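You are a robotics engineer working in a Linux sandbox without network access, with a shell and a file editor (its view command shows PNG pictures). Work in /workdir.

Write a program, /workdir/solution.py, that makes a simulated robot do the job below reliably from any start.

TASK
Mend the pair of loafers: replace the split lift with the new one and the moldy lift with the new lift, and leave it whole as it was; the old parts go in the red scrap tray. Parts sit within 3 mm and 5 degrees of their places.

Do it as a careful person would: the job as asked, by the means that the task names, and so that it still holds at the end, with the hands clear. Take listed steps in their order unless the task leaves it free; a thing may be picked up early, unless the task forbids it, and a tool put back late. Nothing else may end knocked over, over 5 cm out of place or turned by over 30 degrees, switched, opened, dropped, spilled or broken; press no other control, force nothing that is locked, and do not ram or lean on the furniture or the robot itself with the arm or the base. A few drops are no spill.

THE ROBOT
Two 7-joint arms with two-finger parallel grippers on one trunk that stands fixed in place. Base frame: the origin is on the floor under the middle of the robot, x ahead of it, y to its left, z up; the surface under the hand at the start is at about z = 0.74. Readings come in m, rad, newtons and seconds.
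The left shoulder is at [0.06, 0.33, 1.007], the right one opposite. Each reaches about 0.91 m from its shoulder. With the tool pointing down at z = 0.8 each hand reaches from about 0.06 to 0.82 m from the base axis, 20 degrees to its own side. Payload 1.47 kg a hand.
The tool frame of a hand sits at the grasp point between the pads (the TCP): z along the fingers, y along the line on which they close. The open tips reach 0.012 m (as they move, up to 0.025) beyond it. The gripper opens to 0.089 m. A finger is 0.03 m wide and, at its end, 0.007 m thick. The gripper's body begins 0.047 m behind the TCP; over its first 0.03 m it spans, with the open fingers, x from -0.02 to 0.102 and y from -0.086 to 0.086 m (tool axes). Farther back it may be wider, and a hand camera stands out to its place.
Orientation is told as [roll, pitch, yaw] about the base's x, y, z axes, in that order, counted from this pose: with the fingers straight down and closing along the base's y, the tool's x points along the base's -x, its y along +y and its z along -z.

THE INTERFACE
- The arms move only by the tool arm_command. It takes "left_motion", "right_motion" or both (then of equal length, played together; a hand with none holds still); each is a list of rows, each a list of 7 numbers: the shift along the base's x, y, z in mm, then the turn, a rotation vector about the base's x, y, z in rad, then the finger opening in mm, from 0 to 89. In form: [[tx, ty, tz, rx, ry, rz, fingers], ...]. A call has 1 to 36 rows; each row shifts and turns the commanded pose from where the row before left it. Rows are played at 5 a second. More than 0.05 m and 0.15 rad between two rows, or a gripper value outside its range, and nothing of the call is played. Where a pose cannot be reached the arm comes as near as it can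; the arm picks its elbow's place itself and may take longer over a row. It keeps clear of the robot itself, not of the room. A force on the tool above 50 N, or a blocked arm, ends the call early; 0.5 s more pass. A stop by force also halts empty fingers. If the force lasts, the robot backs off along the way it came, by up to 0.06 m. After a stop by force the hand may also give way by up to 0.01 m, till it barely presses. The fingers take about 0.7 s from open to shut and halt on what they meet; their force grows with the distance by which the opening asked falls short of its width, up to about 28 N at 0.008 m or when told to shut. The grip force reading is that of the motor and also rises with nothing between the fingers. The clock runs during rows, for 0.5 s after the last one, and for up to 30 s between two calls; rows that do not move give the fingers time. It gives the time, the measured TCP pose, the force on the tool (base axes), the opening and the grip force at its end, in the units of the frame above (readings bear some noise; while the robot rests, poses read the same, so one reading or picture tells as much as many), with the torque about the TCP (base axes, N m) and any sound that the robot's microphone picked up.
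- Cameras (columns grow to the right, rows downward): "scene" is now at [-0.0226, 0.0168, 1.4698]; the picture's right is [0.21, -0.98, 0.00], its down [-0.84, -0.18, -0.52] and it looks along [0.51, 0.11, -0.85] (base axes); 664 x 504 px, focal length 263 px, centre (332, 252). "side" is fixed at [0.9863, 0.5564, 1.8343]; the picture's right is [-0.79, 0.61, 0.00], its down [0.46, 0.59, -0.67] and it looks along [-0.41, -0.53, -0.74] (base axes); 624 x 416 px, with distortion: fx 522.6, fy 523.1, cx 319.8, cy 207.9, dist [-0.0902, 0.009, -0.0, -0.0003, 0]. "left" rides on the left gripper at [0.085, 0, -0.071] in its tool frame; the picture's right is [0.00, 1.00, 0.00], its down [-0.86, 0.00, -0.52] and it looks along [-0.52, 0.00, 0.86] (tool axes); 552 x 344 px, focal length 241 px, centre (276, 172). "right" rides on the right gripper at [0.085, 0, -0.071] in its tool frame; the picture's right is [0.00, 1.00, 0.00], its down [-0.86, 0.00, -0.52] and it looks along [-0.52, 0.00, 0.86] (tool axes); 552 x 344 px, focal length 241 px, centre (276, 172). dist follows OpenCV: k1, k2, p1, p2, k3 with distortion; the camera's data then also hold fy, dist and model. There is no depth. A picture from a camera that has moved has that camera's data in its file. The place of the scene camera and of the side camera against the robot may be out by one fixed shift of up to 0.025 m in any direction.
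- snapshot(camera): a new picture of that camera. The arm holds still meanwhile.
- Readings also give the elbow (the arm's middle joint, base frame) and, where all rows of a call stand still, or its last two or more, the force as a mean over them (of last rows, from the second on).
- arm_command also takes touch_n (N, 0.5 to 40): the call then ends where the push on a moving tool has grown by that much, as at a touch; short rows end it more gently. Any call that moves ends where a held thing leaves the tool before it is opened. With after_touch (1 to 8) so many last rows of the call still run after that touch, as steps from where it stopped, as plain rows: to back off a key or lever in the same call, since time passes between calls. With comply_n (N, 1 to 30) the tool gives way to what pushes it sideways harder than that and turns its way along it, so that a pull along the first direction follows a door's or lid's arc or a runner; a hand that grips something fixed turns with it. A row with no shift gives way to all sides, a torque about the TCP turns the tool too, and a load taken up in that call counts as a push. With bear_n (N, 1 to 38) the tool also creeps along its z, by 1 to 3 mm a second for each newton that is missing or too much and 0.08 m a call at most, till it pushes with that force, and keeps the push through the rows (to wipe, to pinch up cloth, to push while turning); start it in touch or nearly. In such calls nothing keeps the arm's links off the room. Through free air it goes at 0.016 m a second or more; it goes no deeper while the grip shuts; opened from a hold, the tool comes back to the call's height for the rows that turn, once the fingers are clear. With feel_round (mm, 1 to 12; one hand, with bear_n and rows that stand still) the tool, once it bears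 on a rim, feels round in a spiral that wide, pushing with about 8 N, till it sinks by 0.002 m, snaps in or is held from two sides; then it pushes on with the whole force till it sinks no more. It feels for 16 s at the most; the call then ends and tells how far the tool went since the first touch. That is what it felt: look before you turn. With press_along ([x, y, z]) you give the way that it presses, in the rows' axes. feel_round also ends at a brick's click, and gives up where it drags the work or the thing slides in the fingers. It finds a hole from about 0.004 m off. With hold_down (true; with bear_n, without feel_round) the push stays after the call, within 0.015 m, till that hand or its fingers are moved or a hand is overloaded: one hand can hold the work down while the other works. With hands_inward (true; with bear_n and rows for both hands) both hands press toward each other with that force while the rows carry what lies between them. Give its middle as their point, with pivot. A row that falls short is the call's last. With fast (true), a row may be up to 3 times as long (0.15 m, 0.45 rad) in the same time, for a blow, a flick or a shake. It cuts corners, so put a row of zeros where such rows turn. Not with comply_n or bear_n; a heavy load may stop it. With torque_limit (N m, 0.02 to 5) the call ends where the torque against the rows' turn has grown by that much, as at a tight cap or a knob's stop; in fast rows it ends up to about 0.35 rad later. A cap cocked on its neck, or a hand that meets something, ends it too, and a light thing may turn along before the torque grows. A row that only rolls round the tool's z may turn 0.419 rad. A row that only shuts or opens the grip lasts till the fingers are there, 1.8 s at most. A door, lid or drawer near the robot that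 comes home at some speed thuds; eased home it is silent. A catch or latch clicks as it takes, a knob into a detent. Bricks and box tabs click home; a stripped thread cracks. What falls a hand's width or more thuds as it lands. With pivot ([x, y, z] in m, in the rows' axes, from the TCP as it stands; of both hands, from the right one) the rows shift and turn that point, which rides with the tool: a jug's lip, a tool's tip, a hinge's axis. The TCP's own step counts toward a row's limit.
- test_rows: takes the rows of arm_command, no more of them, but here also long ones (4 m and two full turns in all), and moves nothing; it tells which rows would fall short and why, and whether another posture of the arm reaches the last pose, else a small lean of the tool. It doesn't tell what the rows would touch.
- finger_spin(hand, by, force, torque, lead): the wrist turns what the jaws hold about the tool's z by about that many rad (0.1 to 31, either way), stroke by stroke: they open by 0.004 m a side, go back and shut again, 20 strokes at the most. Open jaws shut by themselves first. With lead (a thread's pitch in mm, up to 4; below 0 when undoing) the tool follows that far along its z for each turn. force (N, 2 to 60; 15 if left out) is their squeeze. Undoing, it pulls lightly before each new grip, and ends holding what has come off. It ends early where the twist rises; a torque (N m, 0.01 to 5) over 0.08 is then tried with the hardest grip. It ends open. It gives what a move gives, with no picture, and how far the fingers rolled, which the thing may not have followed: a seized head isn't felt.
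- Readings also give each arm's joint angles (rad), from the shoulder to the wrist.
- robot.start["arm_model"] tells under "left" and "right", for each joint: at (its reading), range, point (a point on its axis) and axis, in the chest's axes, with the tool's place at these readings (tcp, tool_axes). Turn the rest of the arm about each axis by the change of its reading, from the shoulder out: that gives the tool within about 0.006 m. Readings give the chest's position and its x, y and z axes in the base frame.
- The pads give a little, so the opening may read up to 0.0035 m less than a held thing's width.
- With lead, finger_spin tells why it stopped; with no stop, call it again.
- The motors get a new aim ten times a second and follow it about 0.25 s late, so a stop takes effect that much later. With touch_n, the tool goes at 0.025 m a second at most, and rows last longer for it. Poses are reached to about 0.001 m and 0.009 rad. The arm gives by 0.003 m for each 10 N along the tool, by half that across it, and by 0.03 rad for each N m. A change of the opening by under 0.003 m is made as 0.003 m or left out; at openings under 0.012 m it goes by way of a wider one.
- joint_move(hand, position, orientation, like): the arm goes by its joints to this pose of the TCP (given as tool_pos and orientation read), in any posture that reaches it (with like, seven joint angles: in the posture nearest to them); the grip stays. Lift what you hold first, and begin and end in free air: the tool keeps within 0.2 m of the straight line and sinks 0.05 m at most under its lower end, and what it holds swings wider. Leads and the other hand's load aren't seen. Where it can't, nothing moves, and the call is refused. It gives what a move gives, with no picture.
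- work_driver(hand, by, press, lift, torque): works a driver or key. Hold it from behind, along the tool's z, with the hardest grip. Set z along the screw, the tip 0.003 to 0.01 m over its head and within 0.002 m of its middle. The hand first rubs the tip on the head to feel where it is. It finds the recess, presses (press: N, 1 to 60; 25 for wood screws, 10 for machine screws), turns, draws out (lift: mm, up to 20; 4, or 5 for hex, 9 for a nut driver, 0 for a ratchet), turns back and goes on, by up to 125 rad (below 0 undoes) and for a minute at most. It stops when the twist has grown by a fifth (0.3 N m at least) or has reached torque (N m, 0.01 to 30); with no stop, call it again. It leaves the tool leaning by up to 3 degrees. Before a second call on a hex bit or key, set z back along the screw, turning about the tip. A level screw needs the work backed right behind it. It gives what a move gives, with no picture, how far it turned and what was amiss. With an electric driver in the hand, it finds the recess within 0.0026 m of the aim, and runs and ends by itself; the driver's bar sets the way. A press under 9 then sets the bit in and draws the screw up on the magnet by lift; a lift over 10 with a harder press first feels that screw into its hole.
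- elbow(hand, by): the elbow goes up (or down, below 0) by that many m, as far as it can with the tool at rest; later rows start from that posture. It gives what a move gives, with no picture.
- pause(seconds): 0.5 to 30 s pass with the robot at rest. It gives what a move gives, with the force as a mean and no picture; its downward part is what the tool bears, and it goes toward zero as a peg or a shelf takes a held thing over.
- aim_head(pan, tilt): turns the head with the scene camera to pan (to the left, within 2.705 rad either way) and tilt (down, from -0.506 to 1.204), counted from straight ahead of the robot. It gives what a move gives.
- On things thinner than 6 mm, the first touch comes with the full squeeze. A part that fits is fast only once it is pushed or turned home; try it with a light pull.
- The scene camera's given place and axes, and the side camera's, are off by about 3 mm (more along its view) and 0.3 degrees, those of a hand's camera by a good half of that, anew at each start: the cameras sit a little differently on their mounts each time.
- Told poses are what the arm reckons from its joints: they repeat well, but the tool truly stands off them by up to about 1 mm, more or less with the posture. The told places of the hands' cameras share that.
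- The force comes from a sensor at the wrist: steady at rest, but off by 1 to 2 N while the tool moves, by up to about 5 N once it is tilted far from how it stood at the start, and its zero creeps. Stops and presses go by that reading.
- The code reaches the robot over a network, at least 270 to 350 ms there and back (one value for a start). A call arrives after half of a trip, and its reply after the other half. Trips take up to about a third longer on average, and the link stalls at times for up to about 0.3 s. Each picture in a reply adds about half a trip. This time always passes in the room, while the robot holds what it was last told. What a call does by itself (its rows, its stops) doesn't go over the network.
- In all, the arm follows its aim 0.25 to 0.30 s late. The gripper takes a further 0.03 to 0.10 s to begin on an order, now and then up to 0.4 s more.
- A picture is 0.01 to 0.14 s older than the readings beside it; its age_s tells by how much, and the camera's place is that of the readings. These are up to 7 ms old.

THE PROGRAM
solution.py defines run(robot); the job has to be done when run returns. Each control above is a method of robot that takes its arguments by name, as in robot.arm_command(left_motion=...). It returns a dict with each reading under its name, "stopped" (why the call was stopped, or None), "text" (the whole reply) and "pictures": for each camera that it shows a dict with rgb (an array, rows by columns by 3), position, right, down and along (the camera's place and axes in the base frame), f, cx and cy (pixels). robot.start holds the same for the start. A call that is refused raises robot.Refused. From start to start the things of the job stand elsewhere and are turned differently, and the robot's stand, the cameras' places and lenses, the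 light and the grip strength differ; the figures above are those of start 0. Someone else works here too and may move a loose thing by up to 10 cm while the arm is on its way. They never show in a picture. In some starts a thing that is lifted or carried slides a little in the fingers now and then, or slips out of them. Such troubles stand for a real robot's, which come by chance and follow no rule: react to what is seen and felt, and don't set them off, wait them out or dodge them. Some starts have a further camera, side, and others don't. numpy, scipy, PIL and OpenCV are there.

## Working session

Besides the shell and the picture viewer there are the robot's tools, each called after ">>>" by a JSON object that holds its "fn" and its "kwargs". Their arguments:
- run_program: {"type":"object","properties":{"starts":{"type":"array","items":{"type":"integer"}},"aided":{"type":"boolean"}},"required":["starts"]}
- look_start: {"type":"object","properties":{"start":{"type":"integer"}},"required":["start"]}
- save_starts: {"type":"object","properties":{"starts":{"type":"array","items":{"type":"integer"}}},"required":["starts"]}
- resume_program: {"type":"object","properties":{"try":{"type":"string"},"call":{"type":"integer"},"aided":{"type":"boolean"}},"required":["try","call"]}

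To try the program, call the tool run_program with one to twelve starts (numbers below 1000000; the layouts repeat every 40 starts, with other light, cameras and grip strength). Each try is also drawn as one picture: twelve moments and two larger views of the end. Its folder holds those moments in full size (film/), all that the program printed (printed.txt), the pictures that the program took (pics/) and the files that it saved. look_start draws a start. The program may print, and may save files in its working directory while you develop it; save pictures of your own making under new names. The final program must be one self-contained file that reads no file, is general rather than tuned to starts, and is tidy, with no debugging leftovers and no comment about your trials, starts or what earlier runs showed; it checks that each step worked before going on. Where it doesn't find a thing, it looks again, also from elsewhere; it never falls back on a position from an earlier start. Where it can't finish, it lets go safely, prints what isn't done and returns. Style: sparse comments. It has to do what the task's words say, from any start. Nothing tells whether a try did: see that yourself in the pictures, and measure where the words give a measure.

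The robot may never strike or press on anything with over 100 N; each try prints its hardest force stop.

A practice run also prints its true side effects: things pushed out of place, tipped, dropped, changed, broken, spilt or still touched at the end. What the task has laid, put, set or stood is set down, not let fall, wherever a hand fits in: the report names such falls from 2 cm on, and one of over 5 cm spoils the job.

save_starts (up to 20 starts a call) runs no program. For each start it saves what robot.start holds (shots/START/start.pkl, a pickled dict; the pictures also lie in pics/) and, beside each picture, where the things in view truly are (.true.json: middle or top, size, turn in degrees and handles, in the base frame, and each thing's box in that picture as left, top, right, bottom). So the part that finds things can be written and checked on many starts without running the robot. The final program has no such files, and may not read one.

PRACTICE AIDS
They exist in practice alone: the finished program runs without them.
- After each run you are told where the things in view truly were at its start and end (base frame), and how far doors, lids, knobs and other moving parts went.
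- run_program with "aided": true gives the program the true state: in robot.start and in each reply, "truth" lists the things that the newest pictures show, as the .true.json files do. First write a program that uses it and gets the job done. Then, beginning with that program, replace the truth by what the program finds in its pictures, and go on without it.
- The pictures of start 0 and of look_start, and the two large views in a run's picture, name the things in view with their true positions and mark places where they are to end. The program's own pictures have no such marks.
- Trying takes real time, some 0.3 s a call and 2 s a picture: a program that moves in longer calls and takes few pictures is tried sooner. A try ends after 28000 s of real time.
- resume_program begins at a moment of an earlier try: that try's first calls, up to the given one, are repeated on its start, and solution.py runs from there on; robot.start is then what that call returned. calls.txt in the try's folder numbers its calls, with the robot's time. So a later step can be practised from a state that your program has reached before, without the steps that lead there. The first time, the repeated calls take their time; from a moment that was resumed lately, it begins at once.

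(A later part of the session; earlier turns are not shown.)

View /workdir/v/m0.png

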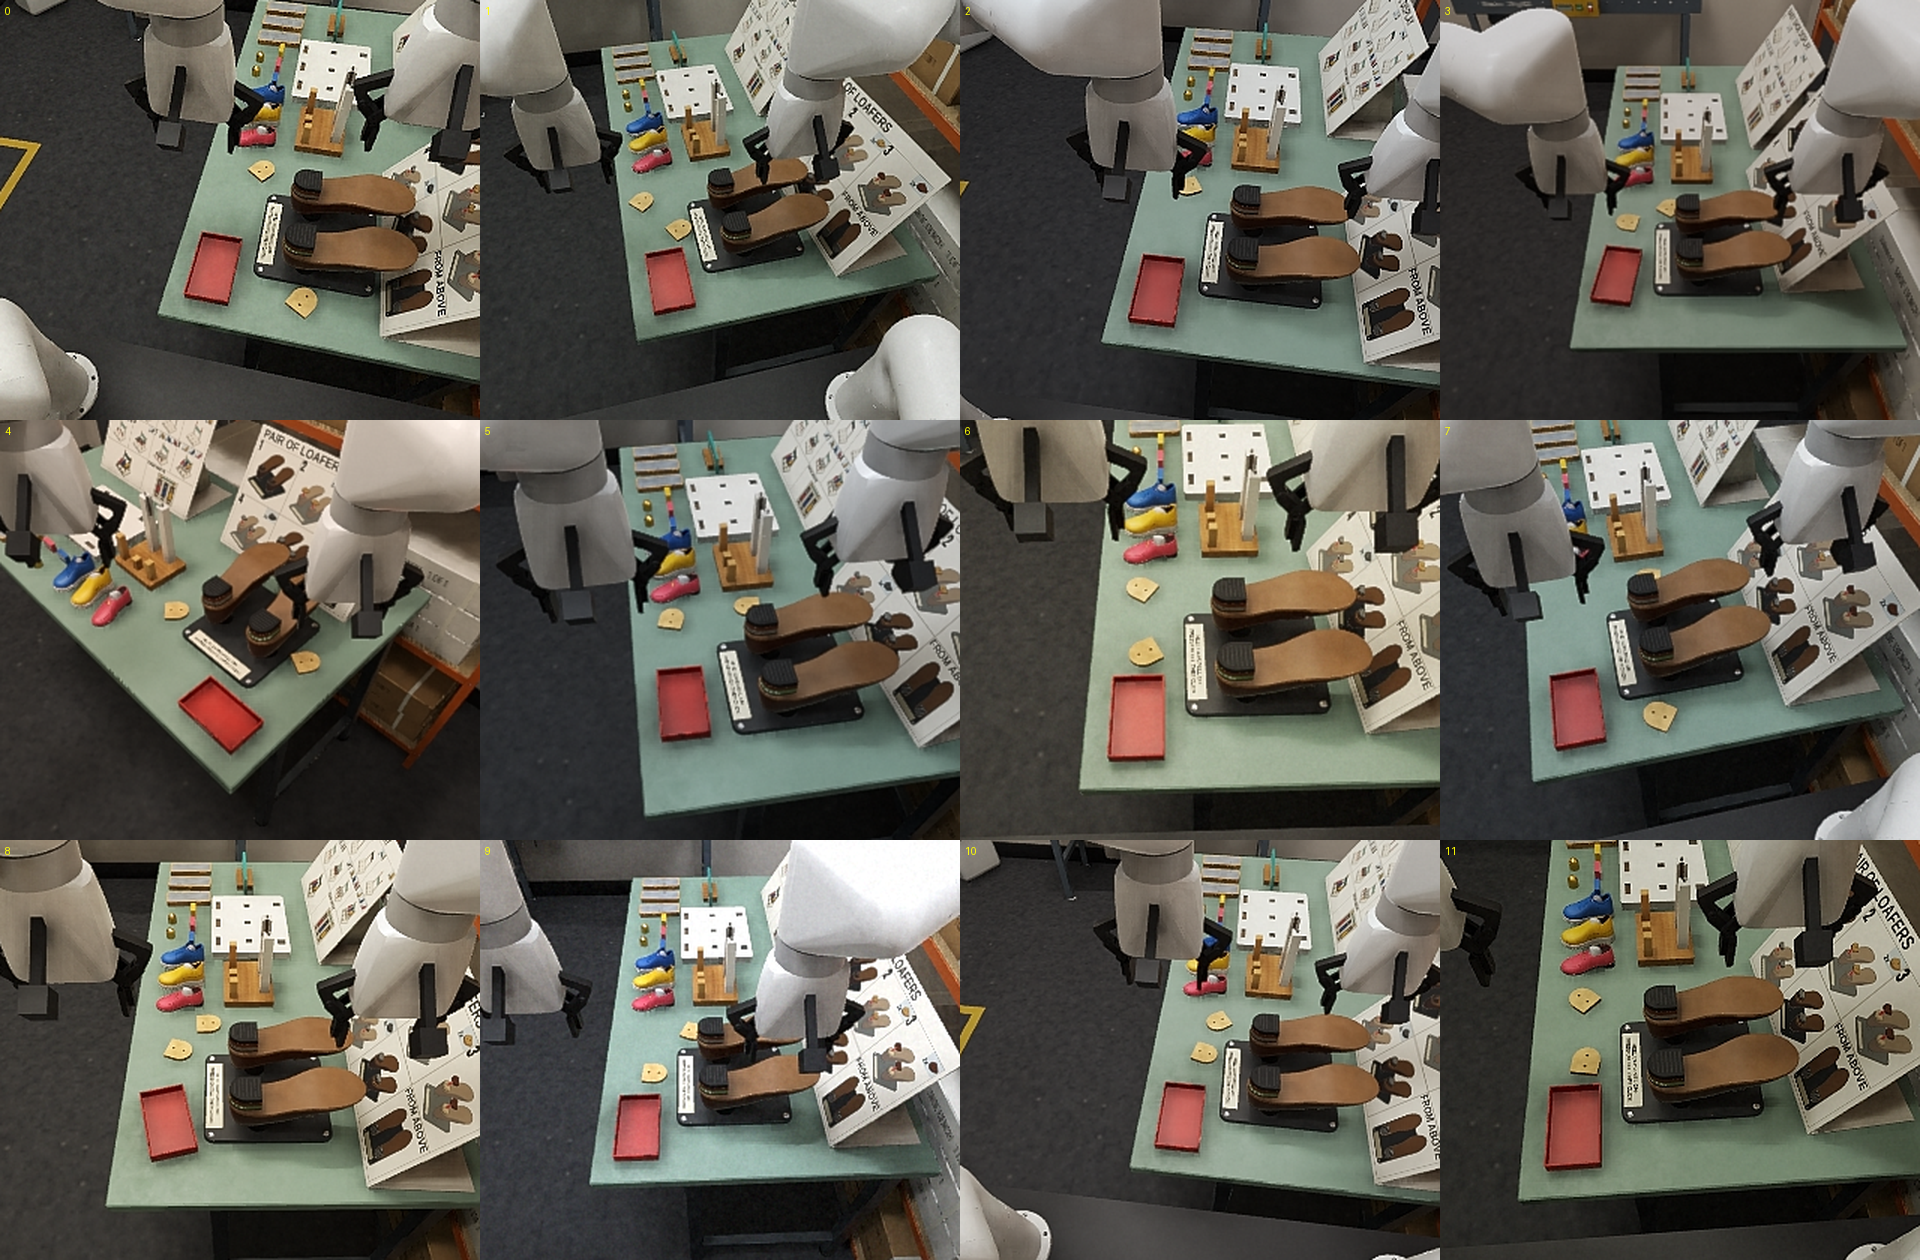

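View /workdir/v/m2.png

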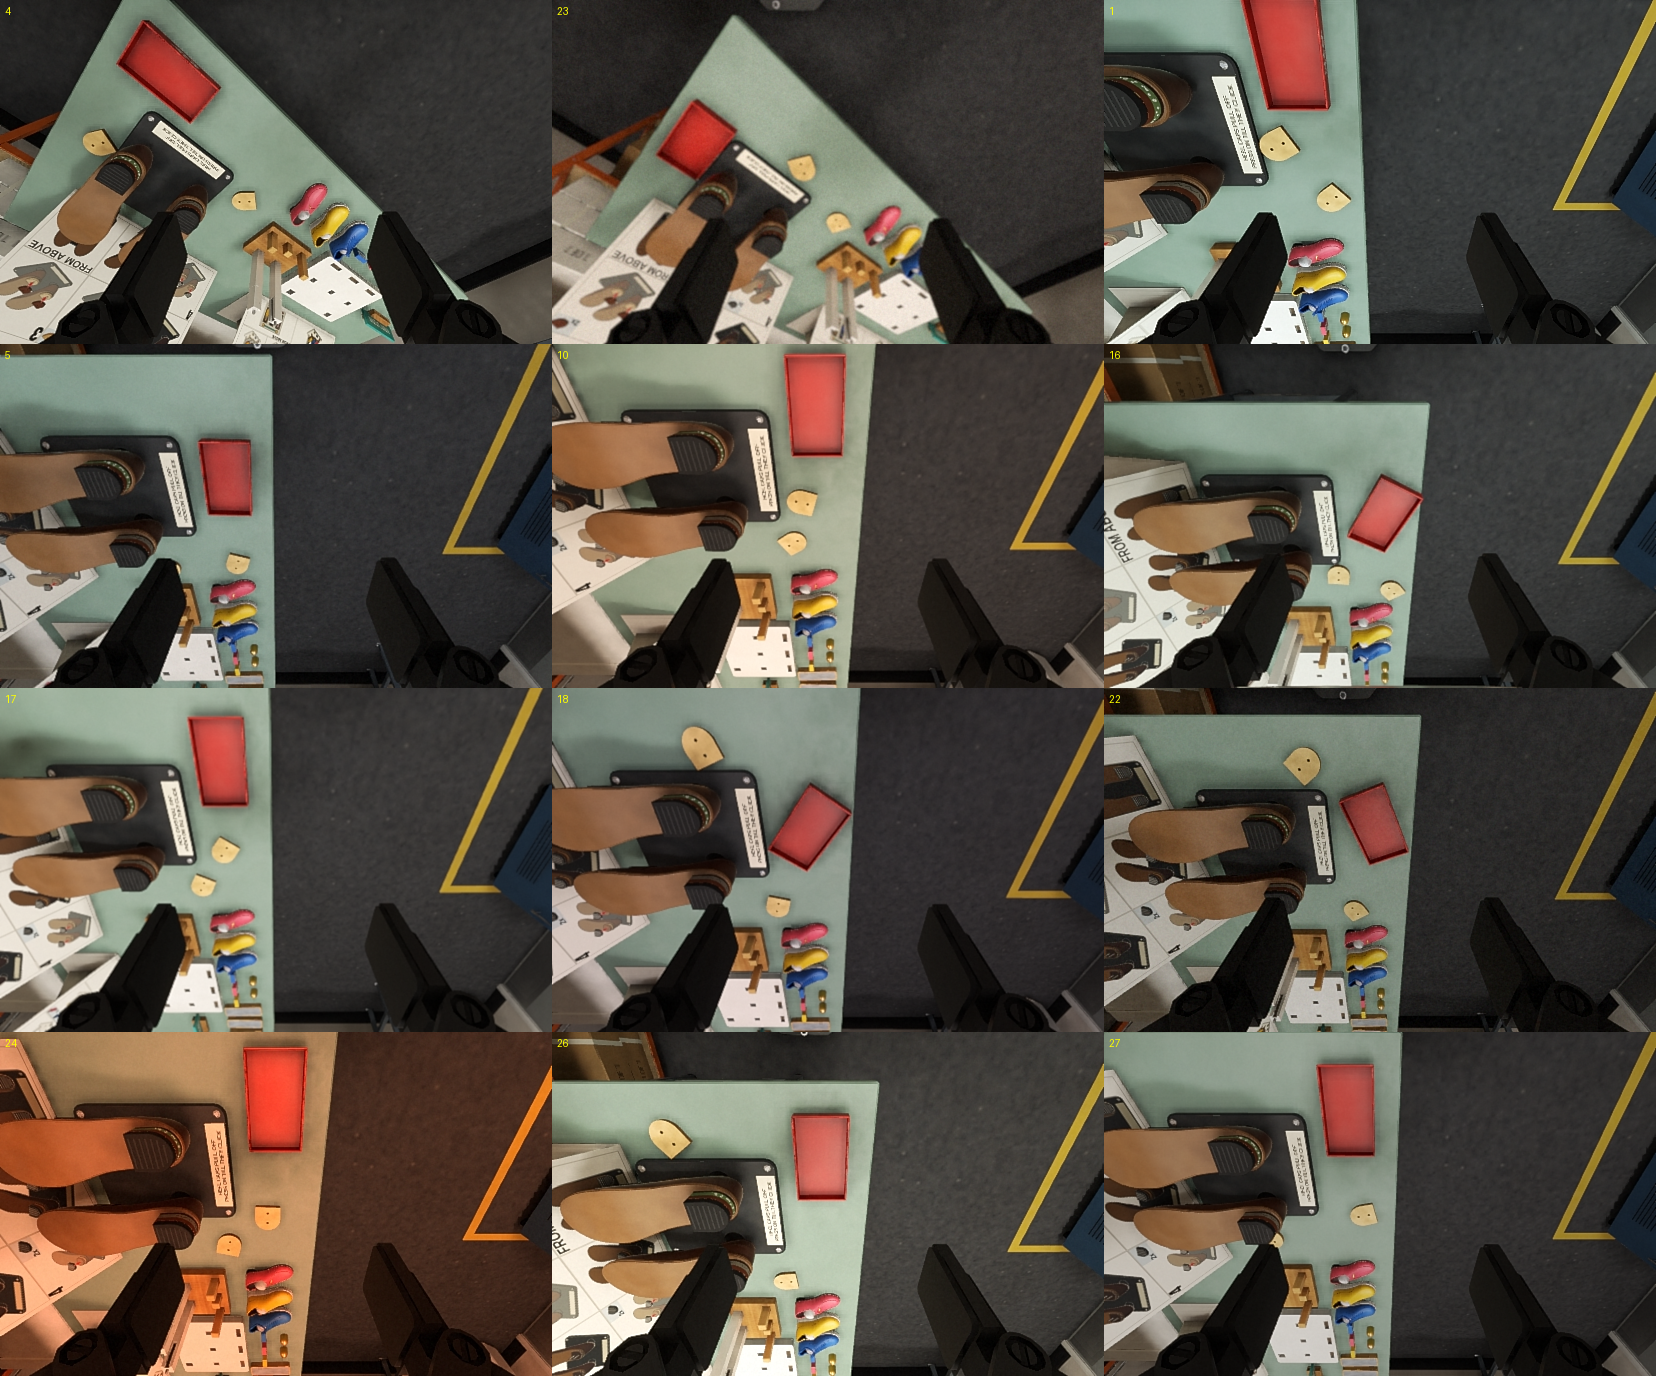

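```bash
cd /workdir; cat > lib0.py <<'E'
import numpy as np, pickle, cv2
from scipy.spatial.transform import Rotation as Rot
R0=np.diag([-1.,1,-1])
def ori(rpy): return Rot.from_euler('xyz',rpy).as_matrix()@R0
class B:
    def __init__(s,robot):
        s.r=robot; s.last=robot.start; s.open={h:robot.start[h+'_opening']*1000 for h in('left','right')}
        s.open={h:min(89,round(v)) for h,v in s.open.items()}; s.log=[]
    def pose(s,h): return np.array(s.last[h+'_tool_pos']),ori(s.last[h+'_orientation'])
    def say(s,h,tag=''):
        l=s.last
        print(tag,'t',l['clock'],l[h+'_tool_pos'],l[h+'_orientation'],'F',l[h+'_force'],'T',l[h+'_torque'],'o',l[h+'_opening'],l[h+'_finger_force'],l['stopped'],list(l.get('pictures',{})),{k:v for k,v in l.items() if 'sound' in k or 'heard' in k})
    def rows(s,h,rows,tag='',**k):
        s.last=s.r.arm_command(**{h+'_motion':[[float(x) for x in r] for r in rows]},**k); s.open[h]=rows[-1][6]; s.say(h,tag); return s.last
    def go(s,h,p,R=None,o=None,step=.04,tag='go',**k):
        p0,Rc=s.pose(h); R=Rc if R is None else R; o=s.open[h] if o is None else o
        d=np.array(p)-p0; w=Rot.from_matrix(R@Rc.T).as_rotvec()
        n=int(max(1,np.ceil(np.linalg.norm(d)/step),np.ceil(np.linalg.norm(w)/.14)))
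        return s.rows(h,[[*(d*1000/n),*(w/n),o]]*n,tag,**k)
    def rel(s,h,d,n=1,tag='rel',**k): return s.rows(h,[[*(np.array(d)/n),0,0,0,s.open[h]]]*n,tag,**k)
    def grip(s,h,o): return s.rows(h,[[0,0,0,0,0,0,o]]*2,'grip')
    def snap(s,c,tag=''):
        r=s.r.snapshot(camera=c); s.log.append((tag,c,r)); s.last=r; pickle.dump(s.log,open('log.pkl','wb')); return r['pictures'][c]
E
cat > e.py <<'E'
def run(robot):
    b=B(robot); h='left'
    b.go('right',[.3,-.3,1.15])
    print(b.last['text']); print(b.last.keys())
    b.go(h,[.52,.11,.85])
    for o in (89,70,60,52,30,0):
        b.grip(h,o); b.snap(h,f'open{o}')
        b.go(h,[.52,.11,.775],R0)
        b.rel(h,[0,0,-30],15,touch_n=3,tag=f'touch{o}')
        if o==89: print(b.last['text'])
        b.rel(h,[0,0,0],3,tag='still')
        b.rel(h,[0,0,20])
    b.go(h,[.52,.11,.95],o=89)
    R=ori([0,0,-np.pi/2])
    b.go(h,[.528,-.038,.95],R); b.snap(h,'above')
    b.go(h,[.528,-.038,.91],R,o=66); b.snap(h,'above2')
    print(b.last['text'])
E
cat lib0.py e.py > solution.py
```

```text
(no output)
```

>>> {"fn": "run_program", "kwargs": {"starts": [0], "aided": true}}

```text
start 0: the program crashed; ended at 6 s after 4 calls; force stops 0; side effects: none; picture: runs/003_start0/film.png
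truly, at the start (base frame, m): new lift middle [0.641, 0.063, 0.744], turned 53.0 degrees; brown lift middle [0.528, -0.038, 0.851], turned -180.0 degrees; new lift middle [0.316, -0.071, 0.744], turned 59.0 degrees; brown lift middle [0.392, -0.038, 0.851], turned -180.0 degrees; black heel cap middle [0.528, -0.038, 0.861], turned -180.0 degrees; black heel cap middle [0.392, -0.038, 0.861], turned -180.0 degrees; split lift middle [0.528, -0.038, 0.842], turned -180.0 degrees; moldy lift middle [0.392, -0.038, 0.842], turned -180.0 degrees; red scrap tray top [0.35, 0.12, 0.744], turned -180.0 degrees; red scrap tray middle [0.35, 0.12, 0.752], turned -180.0 degrees; leaflet middle [0.482, -0.318, 0.873], turned 180.0 degrees
truly, at the end (base frame, m): new lift middle [0.641, 0.063, 0.744], turned 53.0 degrees; brown lift middle [0.528, -0.038, 0.851], turned -180.0 degrees; new lift middle [0.316, -0.071, 0.744], turned 59.0 degrees; brown lift middle [0.392, -0.038, 0.851], turned -180.0 degrees; black heel cap middle [0.528, -0.038, 0.861], turned -180.0 degrees; black heel cap middle [0.392, -0.038, 0.861], turned -180.0 degrees; split lift middle [0.528, -0.038, 0.842], turned -180.0 degrees; moldy lift middle [0.392, -0.038, 0.842], turned -180.0 degrees; red scrap tray top [0.35, 0.12, 0.744], turned -180.0 degrees; red scrap tray middle [0.35, 0.12, 0.752], turned -180.0 degrees; pink baby loafer middle [0.736, 0.105, 0.765], turned -176.0 degrees; medium post middle [0.745, -0.025, 0.778], turned -180.0 degrees; yellow baby slip-on shoe middle [0.814, 0.105, 0.77], turned -178.0 degrees; short post middle [0.8, -0.025, 0.768], turned -180.0 degrees; sign mast middle [0.765, -0.1, 0.834], turned 0.0 degrees; long post middle [0.855, -0.025, 0.788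], turned -180.0 degrees
red one [] {}
clock: 1.1
left_tool_pos: [0.3673, 0.136, 1.0987]
left_orientation: [0.0, 0.0, 0.0]
left_force: [0.0, 0.0, 0.1]
left_torque: [-0.01, -0.01, -0.01]
left_opening: 0.0888
left_finger_force: 0.0
left_joint angles: [0.815, -0.393, -0.197, 2.04, -0.075, 1.485, -2.503]
left_elbow: [0.0232, 0.3841, 1.2969]
right_tool_pos: [0.361, -0.1487, 1.1373]
right_orientation: [-0.005, 0.003, 0.009]
right_force: [0.3, 0.2, 0.1]
right_torque: [-0.03, 0.05, 0.01]
right_opening: 0.0888
right_finger_force: 0.2
right_joint angles: [1.007, -0.426, -0.34, 1.936, -0.14, 1.616, -2.461]
right_elbow: [0.034, -0.404, 1.294]
right joints allow a turn about the tool's z of: [6.283, -1.745]
the right forearm leant on something, up to 60 N
chest position: [0.0003, 0.0004, 1.007]
chest axes: [[1.0, -0.0001, -0.0004], [0.0001, 1.0, -0.0004], [0.0004, 0.0004, 1.0]]
head pan, tilt: [0.209, 1.025]
stops so far: 1
stopped in row 3 (right hand): the arm was blocked (forearm on something outside); the commanded pose is now the measured one
dict_keys(['stopped', 'text', 'clock', 'left_tool_pos', 'left_orientation', 'left_force', 'left_torque', 'left_opening', 'left_finger_force', 'left_joint angles', 'left_elbow', 'right_tool_pos', 'right_orientation', 'right_force', 'right_torque', 'right_opening', 'right_finger_force', 'right_joint angles', 'right_elbow', "right joints allow a turn about the tool's z of", 'the right forearm leant on something, up to 60 N', 'chest position', 'chest axes', 'head pan, tilt', 'stops so far', 'stopped in row 3 (right hand)', 'truth', 'pictures'])
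go t 4.5 [0.5199, 0.1089, 0.8511] [0.0, 0.0, 0.0] F [0.2, 0.2, 0.1] T [-0.04, 0.02, -0.01] o 0.0888 0.0 None [] {}
grip t 5.8 [0.5201, 0.1091, 0.8508] [0.0, 0.0, 0.0] F [0.3, 0.2, 0.0] T [-0.03, 0.02, -0.01] o 0.0888 0.1 None [] {}
Traceback (most recent call last):
  File "solution.py", line 31, in run
    b.go(h,[.52,.11,.775],R0)
    ~~~~^^^^^^^^^^^^^^^^^^^^^
  File "solution.py", line 16, in go
    p0,Rc=s.pose(h); R=Rc if R is None else R; o=s.open[h] if o is None else o
          ~~~~~~^^^
  File "solution.py", line 9, in pose
    def pose(s,h): return np.array(s.last[h+'_tool_pos']),ori(s.last[h+'_orientation'])
                                   ~~~~~~^^^^^^^^^^^^^^^
KeyError: 'left_tool_pos'
```

```bash
cd /workdir; ls -R runs | head -40; cat runs/003_start0/calls.txt; python -c "
import pickle
l=pickle.load(open('runs/003_start0/log.pkl','rb'))
r=l[0][2]; print(r.keys(), r['text'])"
```

```text
runs:
003_start0

runs/003_start0:
calls.txt
film
film.png
log.pkl
pics
printed.txt
solution.py

runs/003_start0/film:
00_0s.png
01_0s.png
02_0s.png
03_6s.png
04_6s.png
05_6s.png
06_6s.png
07_6s.png
08_6s.png
09_6s.png
10_6s.png
11_6s.png

runs/003_start0/pics:
000_left.json
000_left.png
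000_right.json
000_right.png
000_scene.json
000_scene.png
000_side.json
000_side.png
005_left.json
005_left.png
1 1.1 s arm_command
2 4.5 s arm_command
3 5.8 s arm_command
4 6.1 s snapshot
dict_keys(['stopped', 'text', 'taken', 'truth', 'pictures']) taken
```

View /workdir/runs/003_start0/film.png

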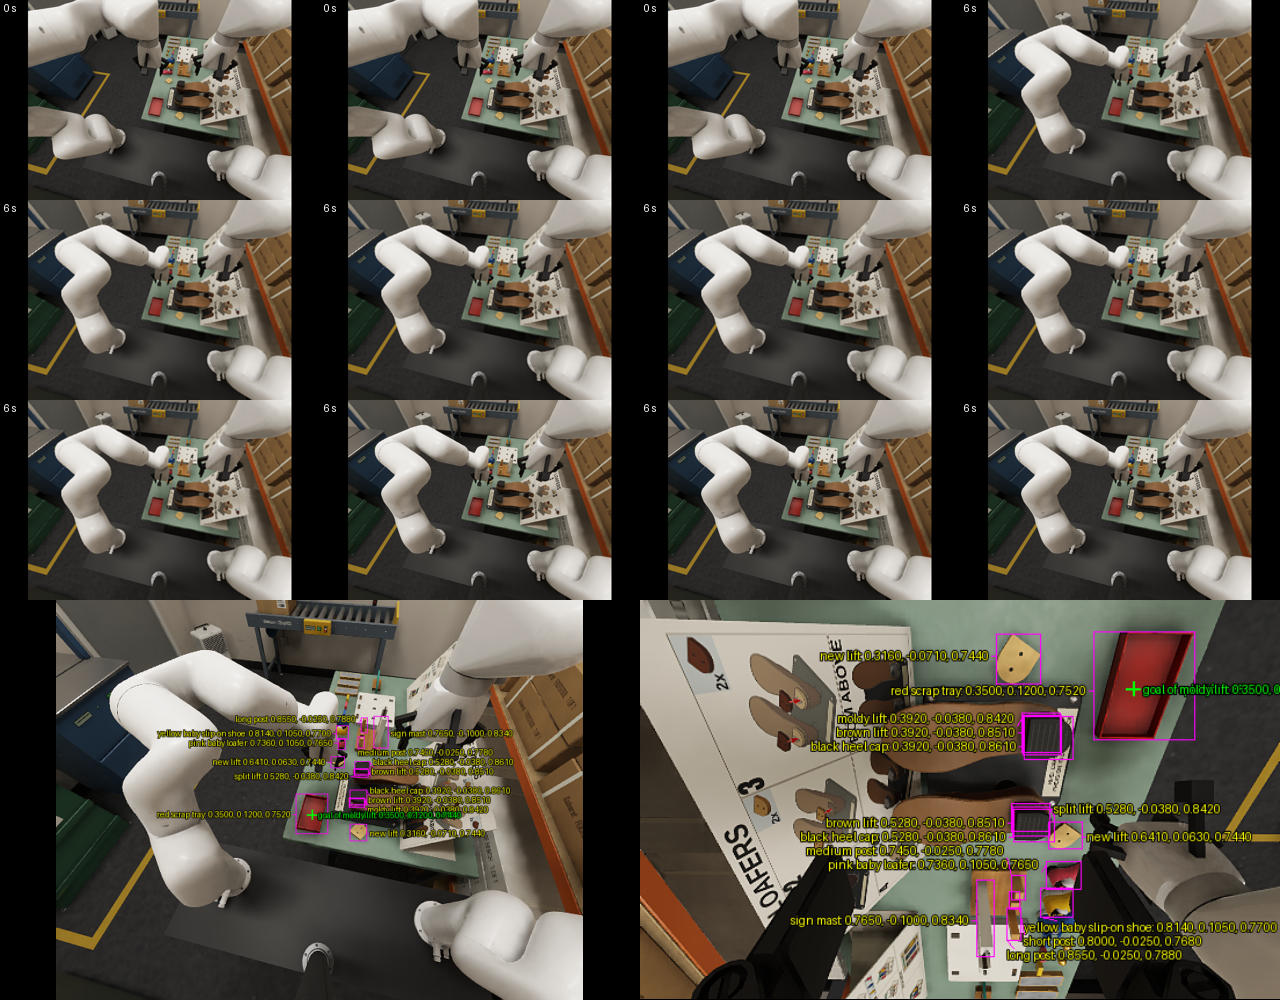

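```bash
cd /workdir; sed -i 's/s.log.append((tag,c,r)); s.last=r;/s.log.append((tag,c,r,s.last));/' lib0.py; cat > e.py <<'E'
def run(robot):
    b=B(robot); h='left'
    for pan,tilt in((-1.2,.3),(-.5,.2),(-2.0,.4),(1.2,.4)):
        b.last=robot.aim_head(pan=pan,tilt=tilt); print(list(b.last['pictures'])); b.snap('scene')
    b.go(h,[.52,.11,.85])
    for o in (89,70,60,52,30,0):
        b.grip(h,o); b.snap(h,f'open{o}')
        b.go(h,[.52,.11,.775],R0)
        b.rel(h,[0,0,-30],15,touch_n=3,tag=f'touch{o}')
        if o==89: print(b.last['text'])
        b.rel(h,[0,0,0],3,tag='still')
        b.rel(h,[0,0,20])
    b.go(h,[.52,.11,.95],o=89)
    R=ori([0,0,-np.pi/2])
    b.go(h,[.528,.11,.95],R); b.snap(h,'side')
    b.go(h,[.528,.03,.92],R); b.snap(h,'side')
    print(b.last['text'])
E
cat lib0.py e.py > solution.py
```

```text
(no output)
```

>>> {"fn": "run_program", "kwargs": {"starts": [0], "aided": true}}

```text
start 0: the program ran to its end; ended at 73 s after 50 calls; force stops 0; side effects: none; picture: runs/004_start0/film.png
truly, at the start (base frame, m): new lift middle [0.641, 0.063, 0.744], turned 53.0 degrees; brown lift middle [0.528, -0.038, 0.851], turned -180.0 degrees; new lift middle [0.316, -0.071, 0.744], turned 59.0 degrees; brown lift middle [0.392, -0.038, 0.851], turned -180.0 degrees; black heel cap middle [0.528, -0.038, 0.861], turned -180.0 degrees; black heel cap middle [0.392, -0.038, 0.861], turned -180.0 degrees; split lift middle [0.528, -0.038, 0.842], turned -180.0 degrees; moldy lift middle [0.392, -0.038, 0.842], turned -180.0 degrees; red scrap tray top [0.35, 0.12, 0.744], turned -180.0 degrees; red scrap tray middle [0.35, 0.12, 0.752], turned -180.0 degrees; leaflet middle [0.482, -0.318, 0.873], turned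 180.0 degrees
truly, at the end (base frame, m): new lift middle [0.641, 0.063, 0.744], turned 53.0 degrees; brown lift middle [0.528, -0.038, 0.851], turned -180.0 degrees; new lift middle [0.316, -0.071, 0.744], turned 59.0 degrees; brown lift middle [0.392, -0.038, 0.851], turned -180.0 degrees; black heel cap middle [0.528, -0.038, 0.861], turned -180.0 degrees; black heel cap middle [0.392, -0.038, 0.861], turned -180.0 degrees; split lift middle [0.528, -0.038, 0.842], turned -180.0 degrees; moldy lift middle [0.392, -0.038, 0.842], turned -180.0 degrees; red scrap tray top [0.35, 0.12, 0.744], turned -180.0 degrees; red scrap tray middle [0.35, 0.12, 0.752], turned -180.0 degrees; pink baby loafer middle [0.736, 0.105, 0.765], turned -176.0 degrees; medium post middle [0.745, -0.025, 0.778], turned -180.0 degrees; sign mast middle [0.765, -0.1, 0.834], turned 0.0 degrees; yellow baby slip-on shoe middle [0.814, 0.105, 0.77], turned -178.0 degrees; short post middle [0.8, -0.025, 0.768], turned -180.0 degrees; leaflet middle [0.482, -0.318, 0.873], turned 180.0 degrees
-0.02, 0.0] o 0.03 0.1 stopped in row 7 (left hand): the force on the tool changed by as much as was asked; the commanded pose now lies on the row's line, as far along as the tool got [] {}
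still t 55.6 [0.5199, 0.11, 0.765] [0.0, -0.002, 0.002] F [-0.1, 0.3, 0.0] T [-0.04, -0.02, 0.0] o 0.03 0.0 None [] {}
rel t 56.8 [0.5203, 0.1095, 0.785] [0.0, -0.002, 0.002] F [0.0, 0.2, -0.2] T [-0.03, 0.0, -0.01] o 0.03 0.1 None [] {}
grip t 58.5 [0.5198, 0.1098, 0.7851] [0.002, 0.003, 0.002] F [-0.2, 0.4, 0.0] T [-0.05, -0.04, -0.01] o 0.0 22.8 None [] {}
go t 60.1 [0.5204, 0.1097, 0.7748] [0.002, 0.003, 0.002] F [0.0, 0.0, 0.0] T [-0.01, -0.01, 0.0] o 0.0 22.5 None [] {}
touch0 t 62.3 [0.5203, 0.1094, 0.7645] [0.002, 0.003, 0.0] F [0.0, 0.1, 0.0] T [-0.03, 0.0, 0.0] o 0.0 22.1 stopped in row 7 (left hand): the force on the tool changed by as much as was asked; the commanded pose now lies on the row's line, as far along as the tool got [] {}
still t 63.8 [0.5205, 0.1095, 0.7645] [0.002, 0.003, 0.0] F [0.0, 0.0, 0.1] T [0.0, -0.01, 0.0] o 0.0 22.2 None [] {}
rel t 65.1 [0.5201, 0.1102, 0.7846] [0.0, -0.002, -0.007] F [0.2, 0.0, 0.0] T [-0.01, 0.02, 0.0] o 0.0 22.6 None [] {}
go t 67.0 [0.5195, 0.1103, 0.9496] [0.0, -0.002, -0.007] F [-0.3, 0.1, -0.4] T [0.0, -0.06, -0.01] o 0.0888 0.2 None [] {}
go t 70.4 [0.5269, 0.1112, 0.9488] [-0.001, 0.002, -1.169] F [-0.2, 0.1, 0.1] T [-0.02, -0.02, -0.01] o 0.0888 0.0 None [] {}
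go t 72.0 [0.5264, 0.1107, 0.9487] [-0.001, 0.003, -1.171] F [0.1, 0.4, 0.1] T [-0.05, 0.01, -0.01] o 0.0888 0.1 None [] {}
clock: 72.0
left_tool_pos: [0.5264, 0.1107, 0.9487]
left_orientation: [-0.001, 0.003, -1.171]
left_force: [0.1, 0.4, 0.1]
left_torque: [-0.05, 0.01, -0.01]
left_opening: 0.0888
left_finger_force: 0.1
left_joint angles: [-0.504, 1.646, 2.122, 1.768, -1.534, 2.129, -3.06]
left_elbow: [0.339, 0.433, 1.013]
left hand out of reach, approached as far as the arm can: row 1 (row 1: joint 7 at its end (1 is at the shoulder); short by 0.029 m and 0.14 rad)
right_tool_pos: [0.3691, -0.1308, 1.1364]
right_orientation: [0.0, 0.0, 0.0]
right_force: [-0.1, 0.1, 0.0]
right_torque: [-0.02, -0.01, 0.0]
right_opening: 0.0888
right_finger_force: 0.1
right_joint angles: [1.018, -0.372, -0.34, 1.899, -0.122, 1.595, -2.447]
right_elbow: [0.0429, -0.3909, 1.2981]
left joints allow a turn about the tool's z of: [0.0, -6.109]
chest position: [0.0, 0.0001, 1.007]
chest axes: [[1.0, 0.0, 0.0], [0.0, 1.0, 0.0], [0.0, 0.0, 1.0]]
head pan, tilt: [1.203, 0.401]
```

```bash
cd /workdir; grep -E "^(touch|still)" runs/004_start0/printed.txt | cut -c1-130; head -4 runs/004_start0/printed.txt; grep -A28 "^touch89" runs/004_start0/printed.txt | tail -27; ls runs/004_start0/pics/*.png; python -c "
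from PIL import Image
import glob
fs=sorted(glob.glob('runs/004_start0/pics/0*scene.png'))[1:]
W=Image.new('RGB',(2*664,2*504))
for i,f in enumerate(fs[-4:]): W.paste(Image.open(f),(i%2*664,i//2*504))
W.save('v/a.png')
fs=sorted(glob.glob('runs/004_start0/pics/0*left.png'))[1:]
W=Image.new('RGB',(3*552,3*344))
for i,f in enumerate(fs): W.paste(Image.open(f),(i%3*552,i//3*344))
W.save('v/b.png')
"
```

```text
touch89 t 21.2 [0.5204, 0.1101, 0.7526] [0.0, 0.0, 0.002] F [0.2, 0.2, 0.2] T [-0.07, -0.01, 0.0] o 0.0888 0.1 stopped in row 14 (
still t 22.6 [0.5204, 0.1101, 0.7526] [0.0, 0.0, 0.0] F [0.1, 0.2, 0.2] T [-0.02, 0.0, 0.0] o 0.0888 0.2 None [] {}
touch70 t 29.6 [0.5205, 0.1096, 0.7589] [0.0, 0.0, 0.0] F [0.0, 0.2, 0.3] T [-0.02, -0.01, 0.0] o 0.0701 0.8 stopped in row 10 (le
still t 31.1 [0.5205, 0.1096, 0.7589] [0.0, 0.0, 0.0] F [-0.1, 0.1, 0.2] T [-0.02, -0.01, 0.0] o 0.0701 0.1 None [] {}
touch60 t 37.8 [0.5196, 0.1096, 0.7612] [0.0, 0.0, 0.0] F [0.0, 0.2, 0.3] T [-0.05, -0.03, -0.01] o 0.06 0.0 stopped in row 9 (lef
still t 39.3 [0.5196, 0.1096, 0.7612] [0.0, 0.0, 0.002] F [-0.1, 0.1, 0.1] T [-0.03, -0.01, -0.01] o 0.06 0.0 None [] {}
touch52 t 46.0 [0.5199, 0.1095, 0.7627] [0.0, 0.0, 0.002] F [-0.1, 0.3, 0.2] T [-0.04, -0.02, 0.0] o 0.0521 0.0 stopped in row 8 (
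still t 47.5 [0.52, 0.1095, 0.7627] [0.0, -0.002, 0.002] F [0.2, 0.3, 0.1] T [-0.05, 0.03, 0.01] o 0.0521 0.0 None [] {}
touch30 t 54.2 [0.5198, 0.11, 0.765] [0.0, 0.0, 0.002] F [-0.1, 0.1, 0.0] T [-0.01, -0.02, 0.0] o 0.03 0.1 stopped in row 7 (left 
still t 55.6 [0.5199, 0.11, 0.765] [0.0, -0.002, 0.002] F [-0.1, 0.3, 0.0] T [-0.04, -0.02, 0.0] o 0.03 0.0 None [] {}
touch0 t 62.3 [0.5203, 0.1094, 0.7645] [0.002, 0.003, 0.0] F [0.0, 0.1, 0.0] T [-0.03, 0.0, 0.0] o 0.0 22.1 stopped in row 7 (left
still t 63.8 [0.5205, 0.1095, 0.7645] [0.002, 0.003, 0.0] F [0.0, 0.0, 0.1] T [0.0, -0.01, 0.0] o 0.0 22.2 None [] {}
[]
[]
[]
[]
left_tool_pos: [0.5204, 0.1101, 0.7526]
left_orientation: [0.0, 0.0, 0.002]
left_force: [0.2, 0.2, 0.2]
left_torque: [-0.07, -0.01, 0.0]
left_opening: 0.0888
left_finger_force: 0.1
left_joint angles: [0.689, 0.492, -0.244, 2.08, 0.206, 0.592, -2.84]
left_elbow: [0.21, 0.223, 1.2409]
right_tool_pos: [0.369, -0.1308, 1.1364]
right_orientation: [0.0, 0.0, 0.0]
right_force: [-0.1, 0.2, 0.1]
right_torque: [-0.03, 0.01, -0.01]
right_opening: 0.0888
right_finger_force: 0.1
right_joint angles: [1.018, -0.372, -0.34, 1.899, -0.122, 1.595, -2.447]
right_elbow: [0.0429, -0.3909, 1.2981]
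left joints allow a turn about the tool's z of: [1.047, -6.283]
chest position: [0.0, 0.0001, 1.007]
chest axes: [[1.0, 0.0, 0.0], [0.0, 1.0, 0.0], [0.0, 0.0, 1.0]]
head pan, tilt: [1.203, 0.401]
stopped in row 14 (left hand): the force on the tool changed by as much as was asked; the commanded pose now lies on the row's line, as far along as the tool got
still t 22.6 [0.5204, 0.1101, 0.7526] [0.0, 0.0, 0.0] F [0.1, 0.2, 0.2] T [-0.02, 0.0, 0.0] o 0.0888 0.2 None [] {}
rel t 23.7 [0.5195, 0.1103, 0.7723] [0.0, 0.0, 0.0] F [-0.1, 0.2, -0.2] T [-0.01, -0.01, -0.01] o 0.0888 0.2 None [] {}
grip t 25.2 [0.52, 0.1101, 0.7725] [0.0, 0.0, 0.0] F [0.0, 0.2, 0.0] T [-0.02, -0.02, -0.01] o 0.0701 0.0 None [] {}
go t 26.8 [0.5199, 0.1099, 0.7747] [0.0, 0.0, 0.002] F [-0.1, 0.4, -0.3] T [-0.06, -0.01, -0.01] o 0.0701 0.1 None [] {}
touch70 t 29.6 [0.5205, 0.1096, 0.7589] [0.0, 0.0, 0.0] F [0.0, 0.2, 0.3] T [-0.02, -0.01, 0.0] o 0.0701 0.8 stopped in row 10 (left hand): the force on the tool changed by as much as was asked; the commanded pose now lies on the row's line, as far along as the tool got [] {}
still t 31.1 [0.5205, 0.1096, 0.7589] [0.0, 0.0, 0.0] F [-0.1, 0.1, 0.2] T [-0.02, -0.01, 0.0] o 0.0701 0.1 None [] {}
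runs/004_start0/pics/000_left.png
runs/004_start0/pics/000_right.png
runs/004_start0/pics/000_scene.png
runs/004_start0/pics/000_side.png
runs/004_start0/pics/002_scene.png
runs/004_start0/pics/004_scene.png
runs/004_start0/pics/006_scene.png
runs/004_start0/pics/008_scene.png
runs/004_start0/pics/011_left.png
runs/004_start0/pics/019_left.png
runs/004_start0/pics/026_left.png
runs/004_start0/pics/034_left.png
runs/004_start0/pics/041_left.png
runs/004_start0/pics/049_left.png
runs/004_start0/pics/058_left.png
runs/004_start0/pics/060_left.png
```

View /workdir/v/a.png

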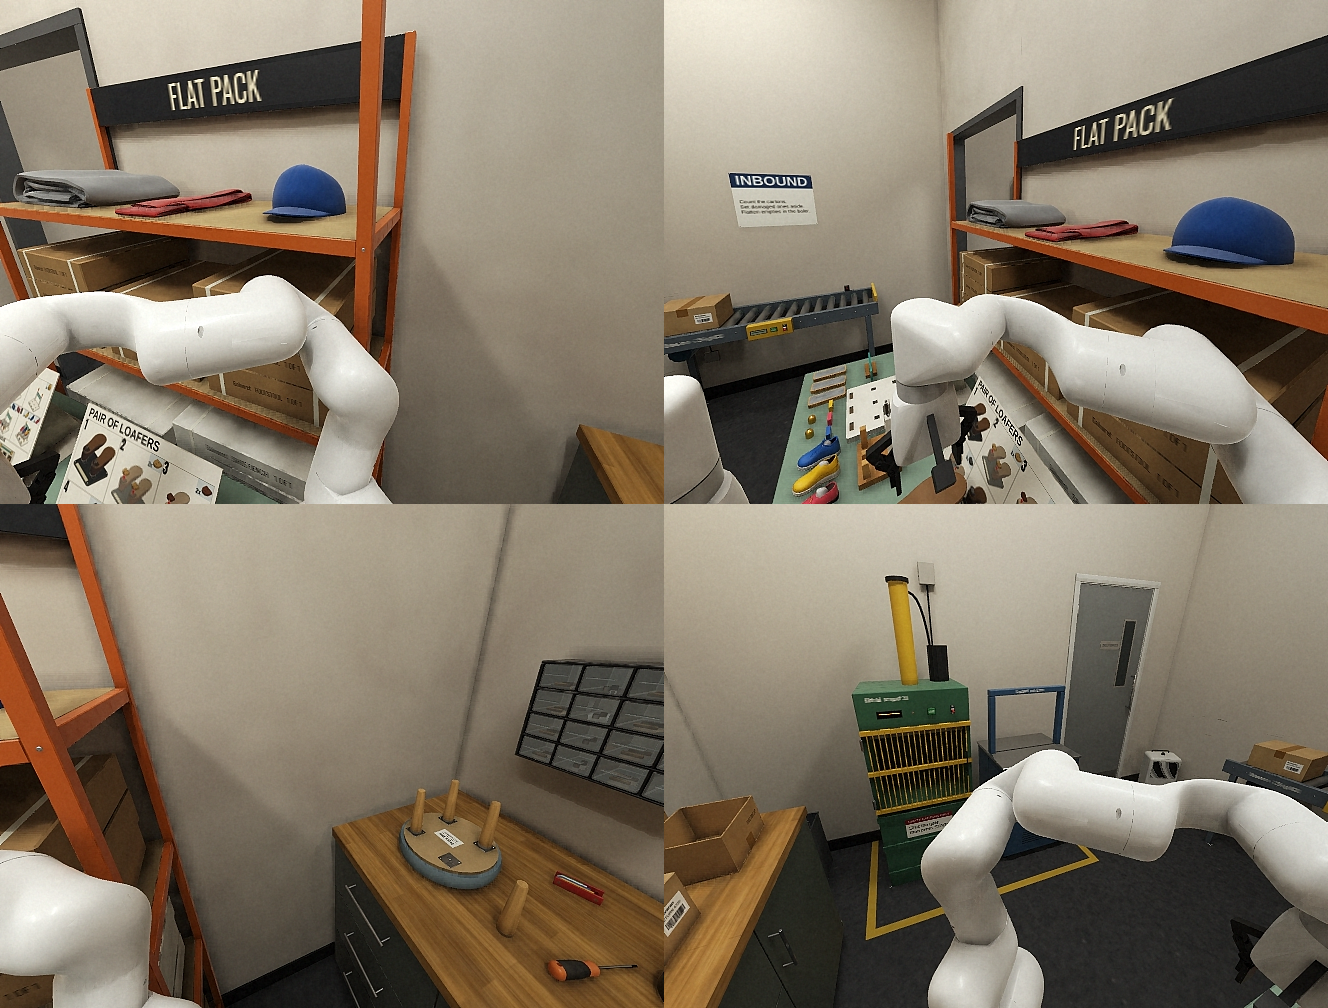

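View /workdir/v/b.png

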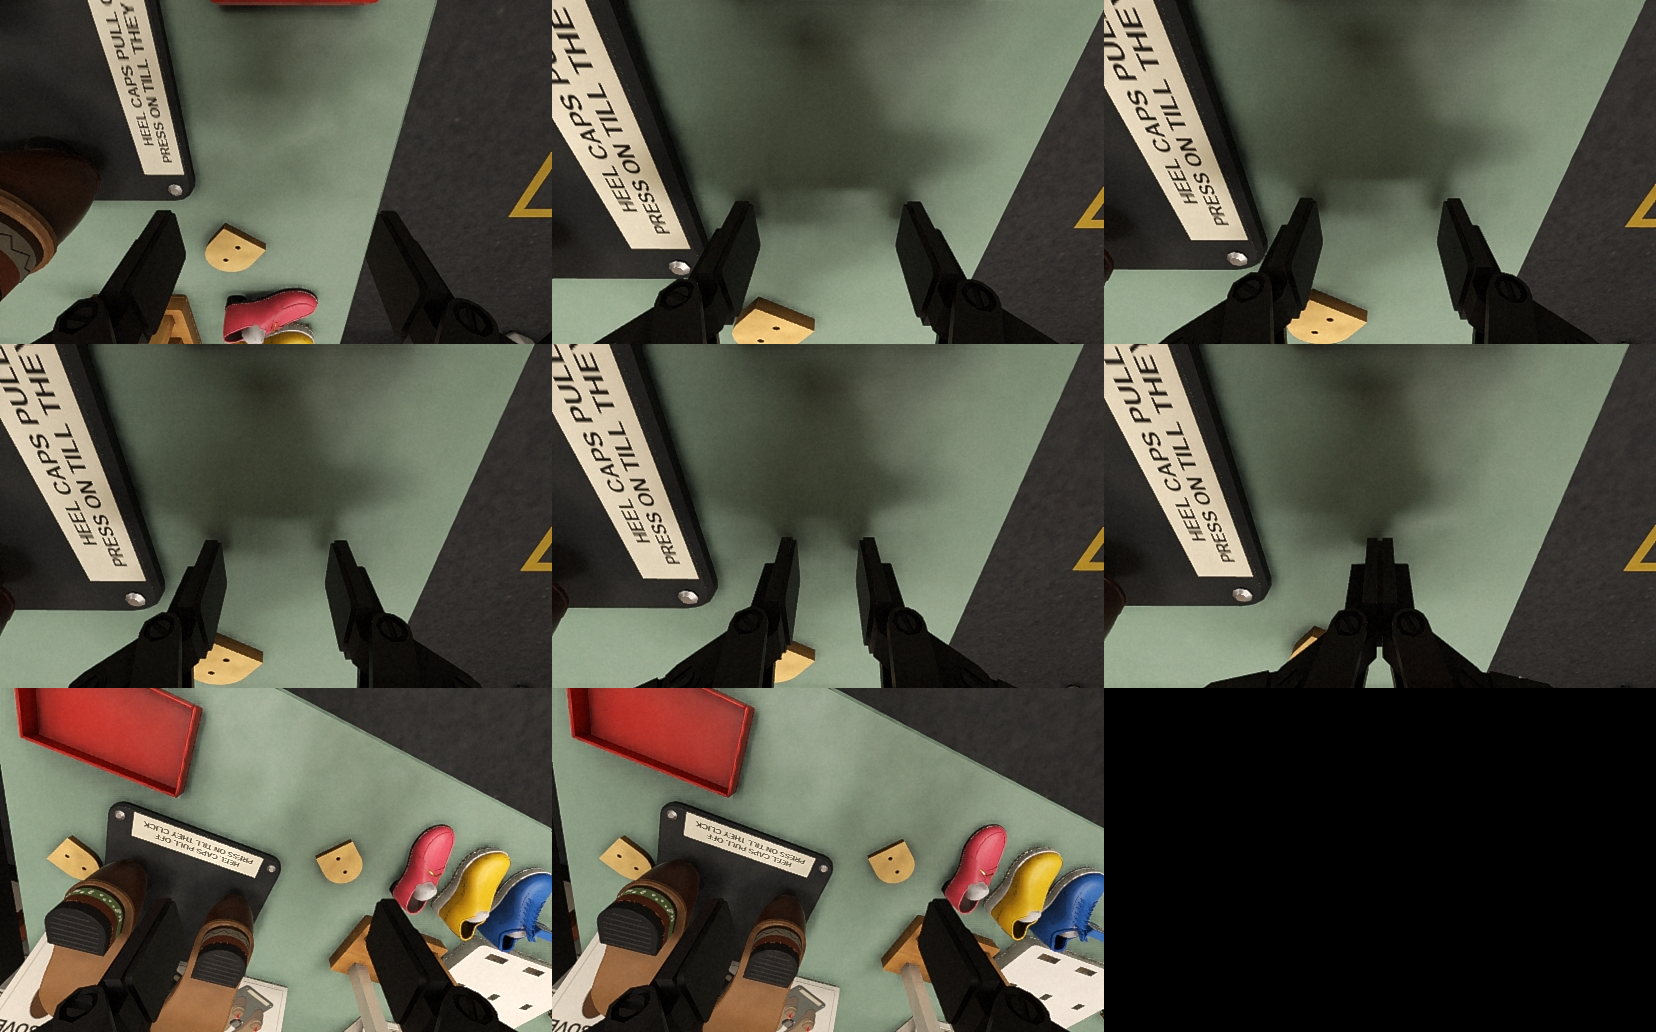

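```bash
cd /workdir; cat >> lib0.py <<'E'
def reach(o): return (np.sqrt(55**2-(o/2-9.5)**2)-29.8)/1000
def turn(b,h,a):
    n=int(np.ceil(abs(a)/.4)); b.rows(h,[[0,0,0,0,0,a/n,b.open[h]]]*n,'turn')
E
cat > e.py <<'E'
def run(robot):
    b=B(robot); h='left'
    b.go('right',[.42,-.28,1.16])
    b.go(h,[.45,.11,1.0]); turn(b,h,1.5*np.pi)
    R=ori([0,0,-np.pi/2]); H=np.array([.392,-.038,0])
    b.go(h,[.392,.03,.95],R); b.snap(h,'side')
    spots=[(.48,.14),(.55,.14),(.35,.12)]
    for i,zb in enumerate((.856,.847,.838)):
        b.go(h,H+[0,0,.93],R,o=66); b.snap(h,'above')
        b.go(h,H+[0,0,zb+.002+reach(52)],R,step=.015); b.snap(h,'around')
        b.grip(h,40); b.snap(h,'held')
        for k in range(4): b.rel(h,[0,0,1.5],1,tag='pull')
        print(b.last['text'][-300:])
        b.rel(h,[0,0,30],6); b.snap(h,'lifted')
        b.go(h,[.392,.0,.95],R); b.snap(h,'look')
        b.go(h,[*spots[i],.95],R)
        b.go(h,[*spots[i],.785],R)
        b.rel(h,[0,0,-30],15,touch_n=3,tag='down'); b.snap(h,'down')
        b.grip(h,66); b.snap(h,'released'); b.rel(h,[0,0,50],2); b.snap(h,'parked')
        b.rel(h,[0,0,130],4)
        b.go(h,[.392,-.01,.91],R); b.snap(h,'heel')
    b.go(h,[.392,.03,.88],R,o=89); b.snap(h,'heel')
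    b.go(h,[.45,.11,1.0]); 
E
cat lib0.py e.py > solution.py
```

```text
(no output)
```

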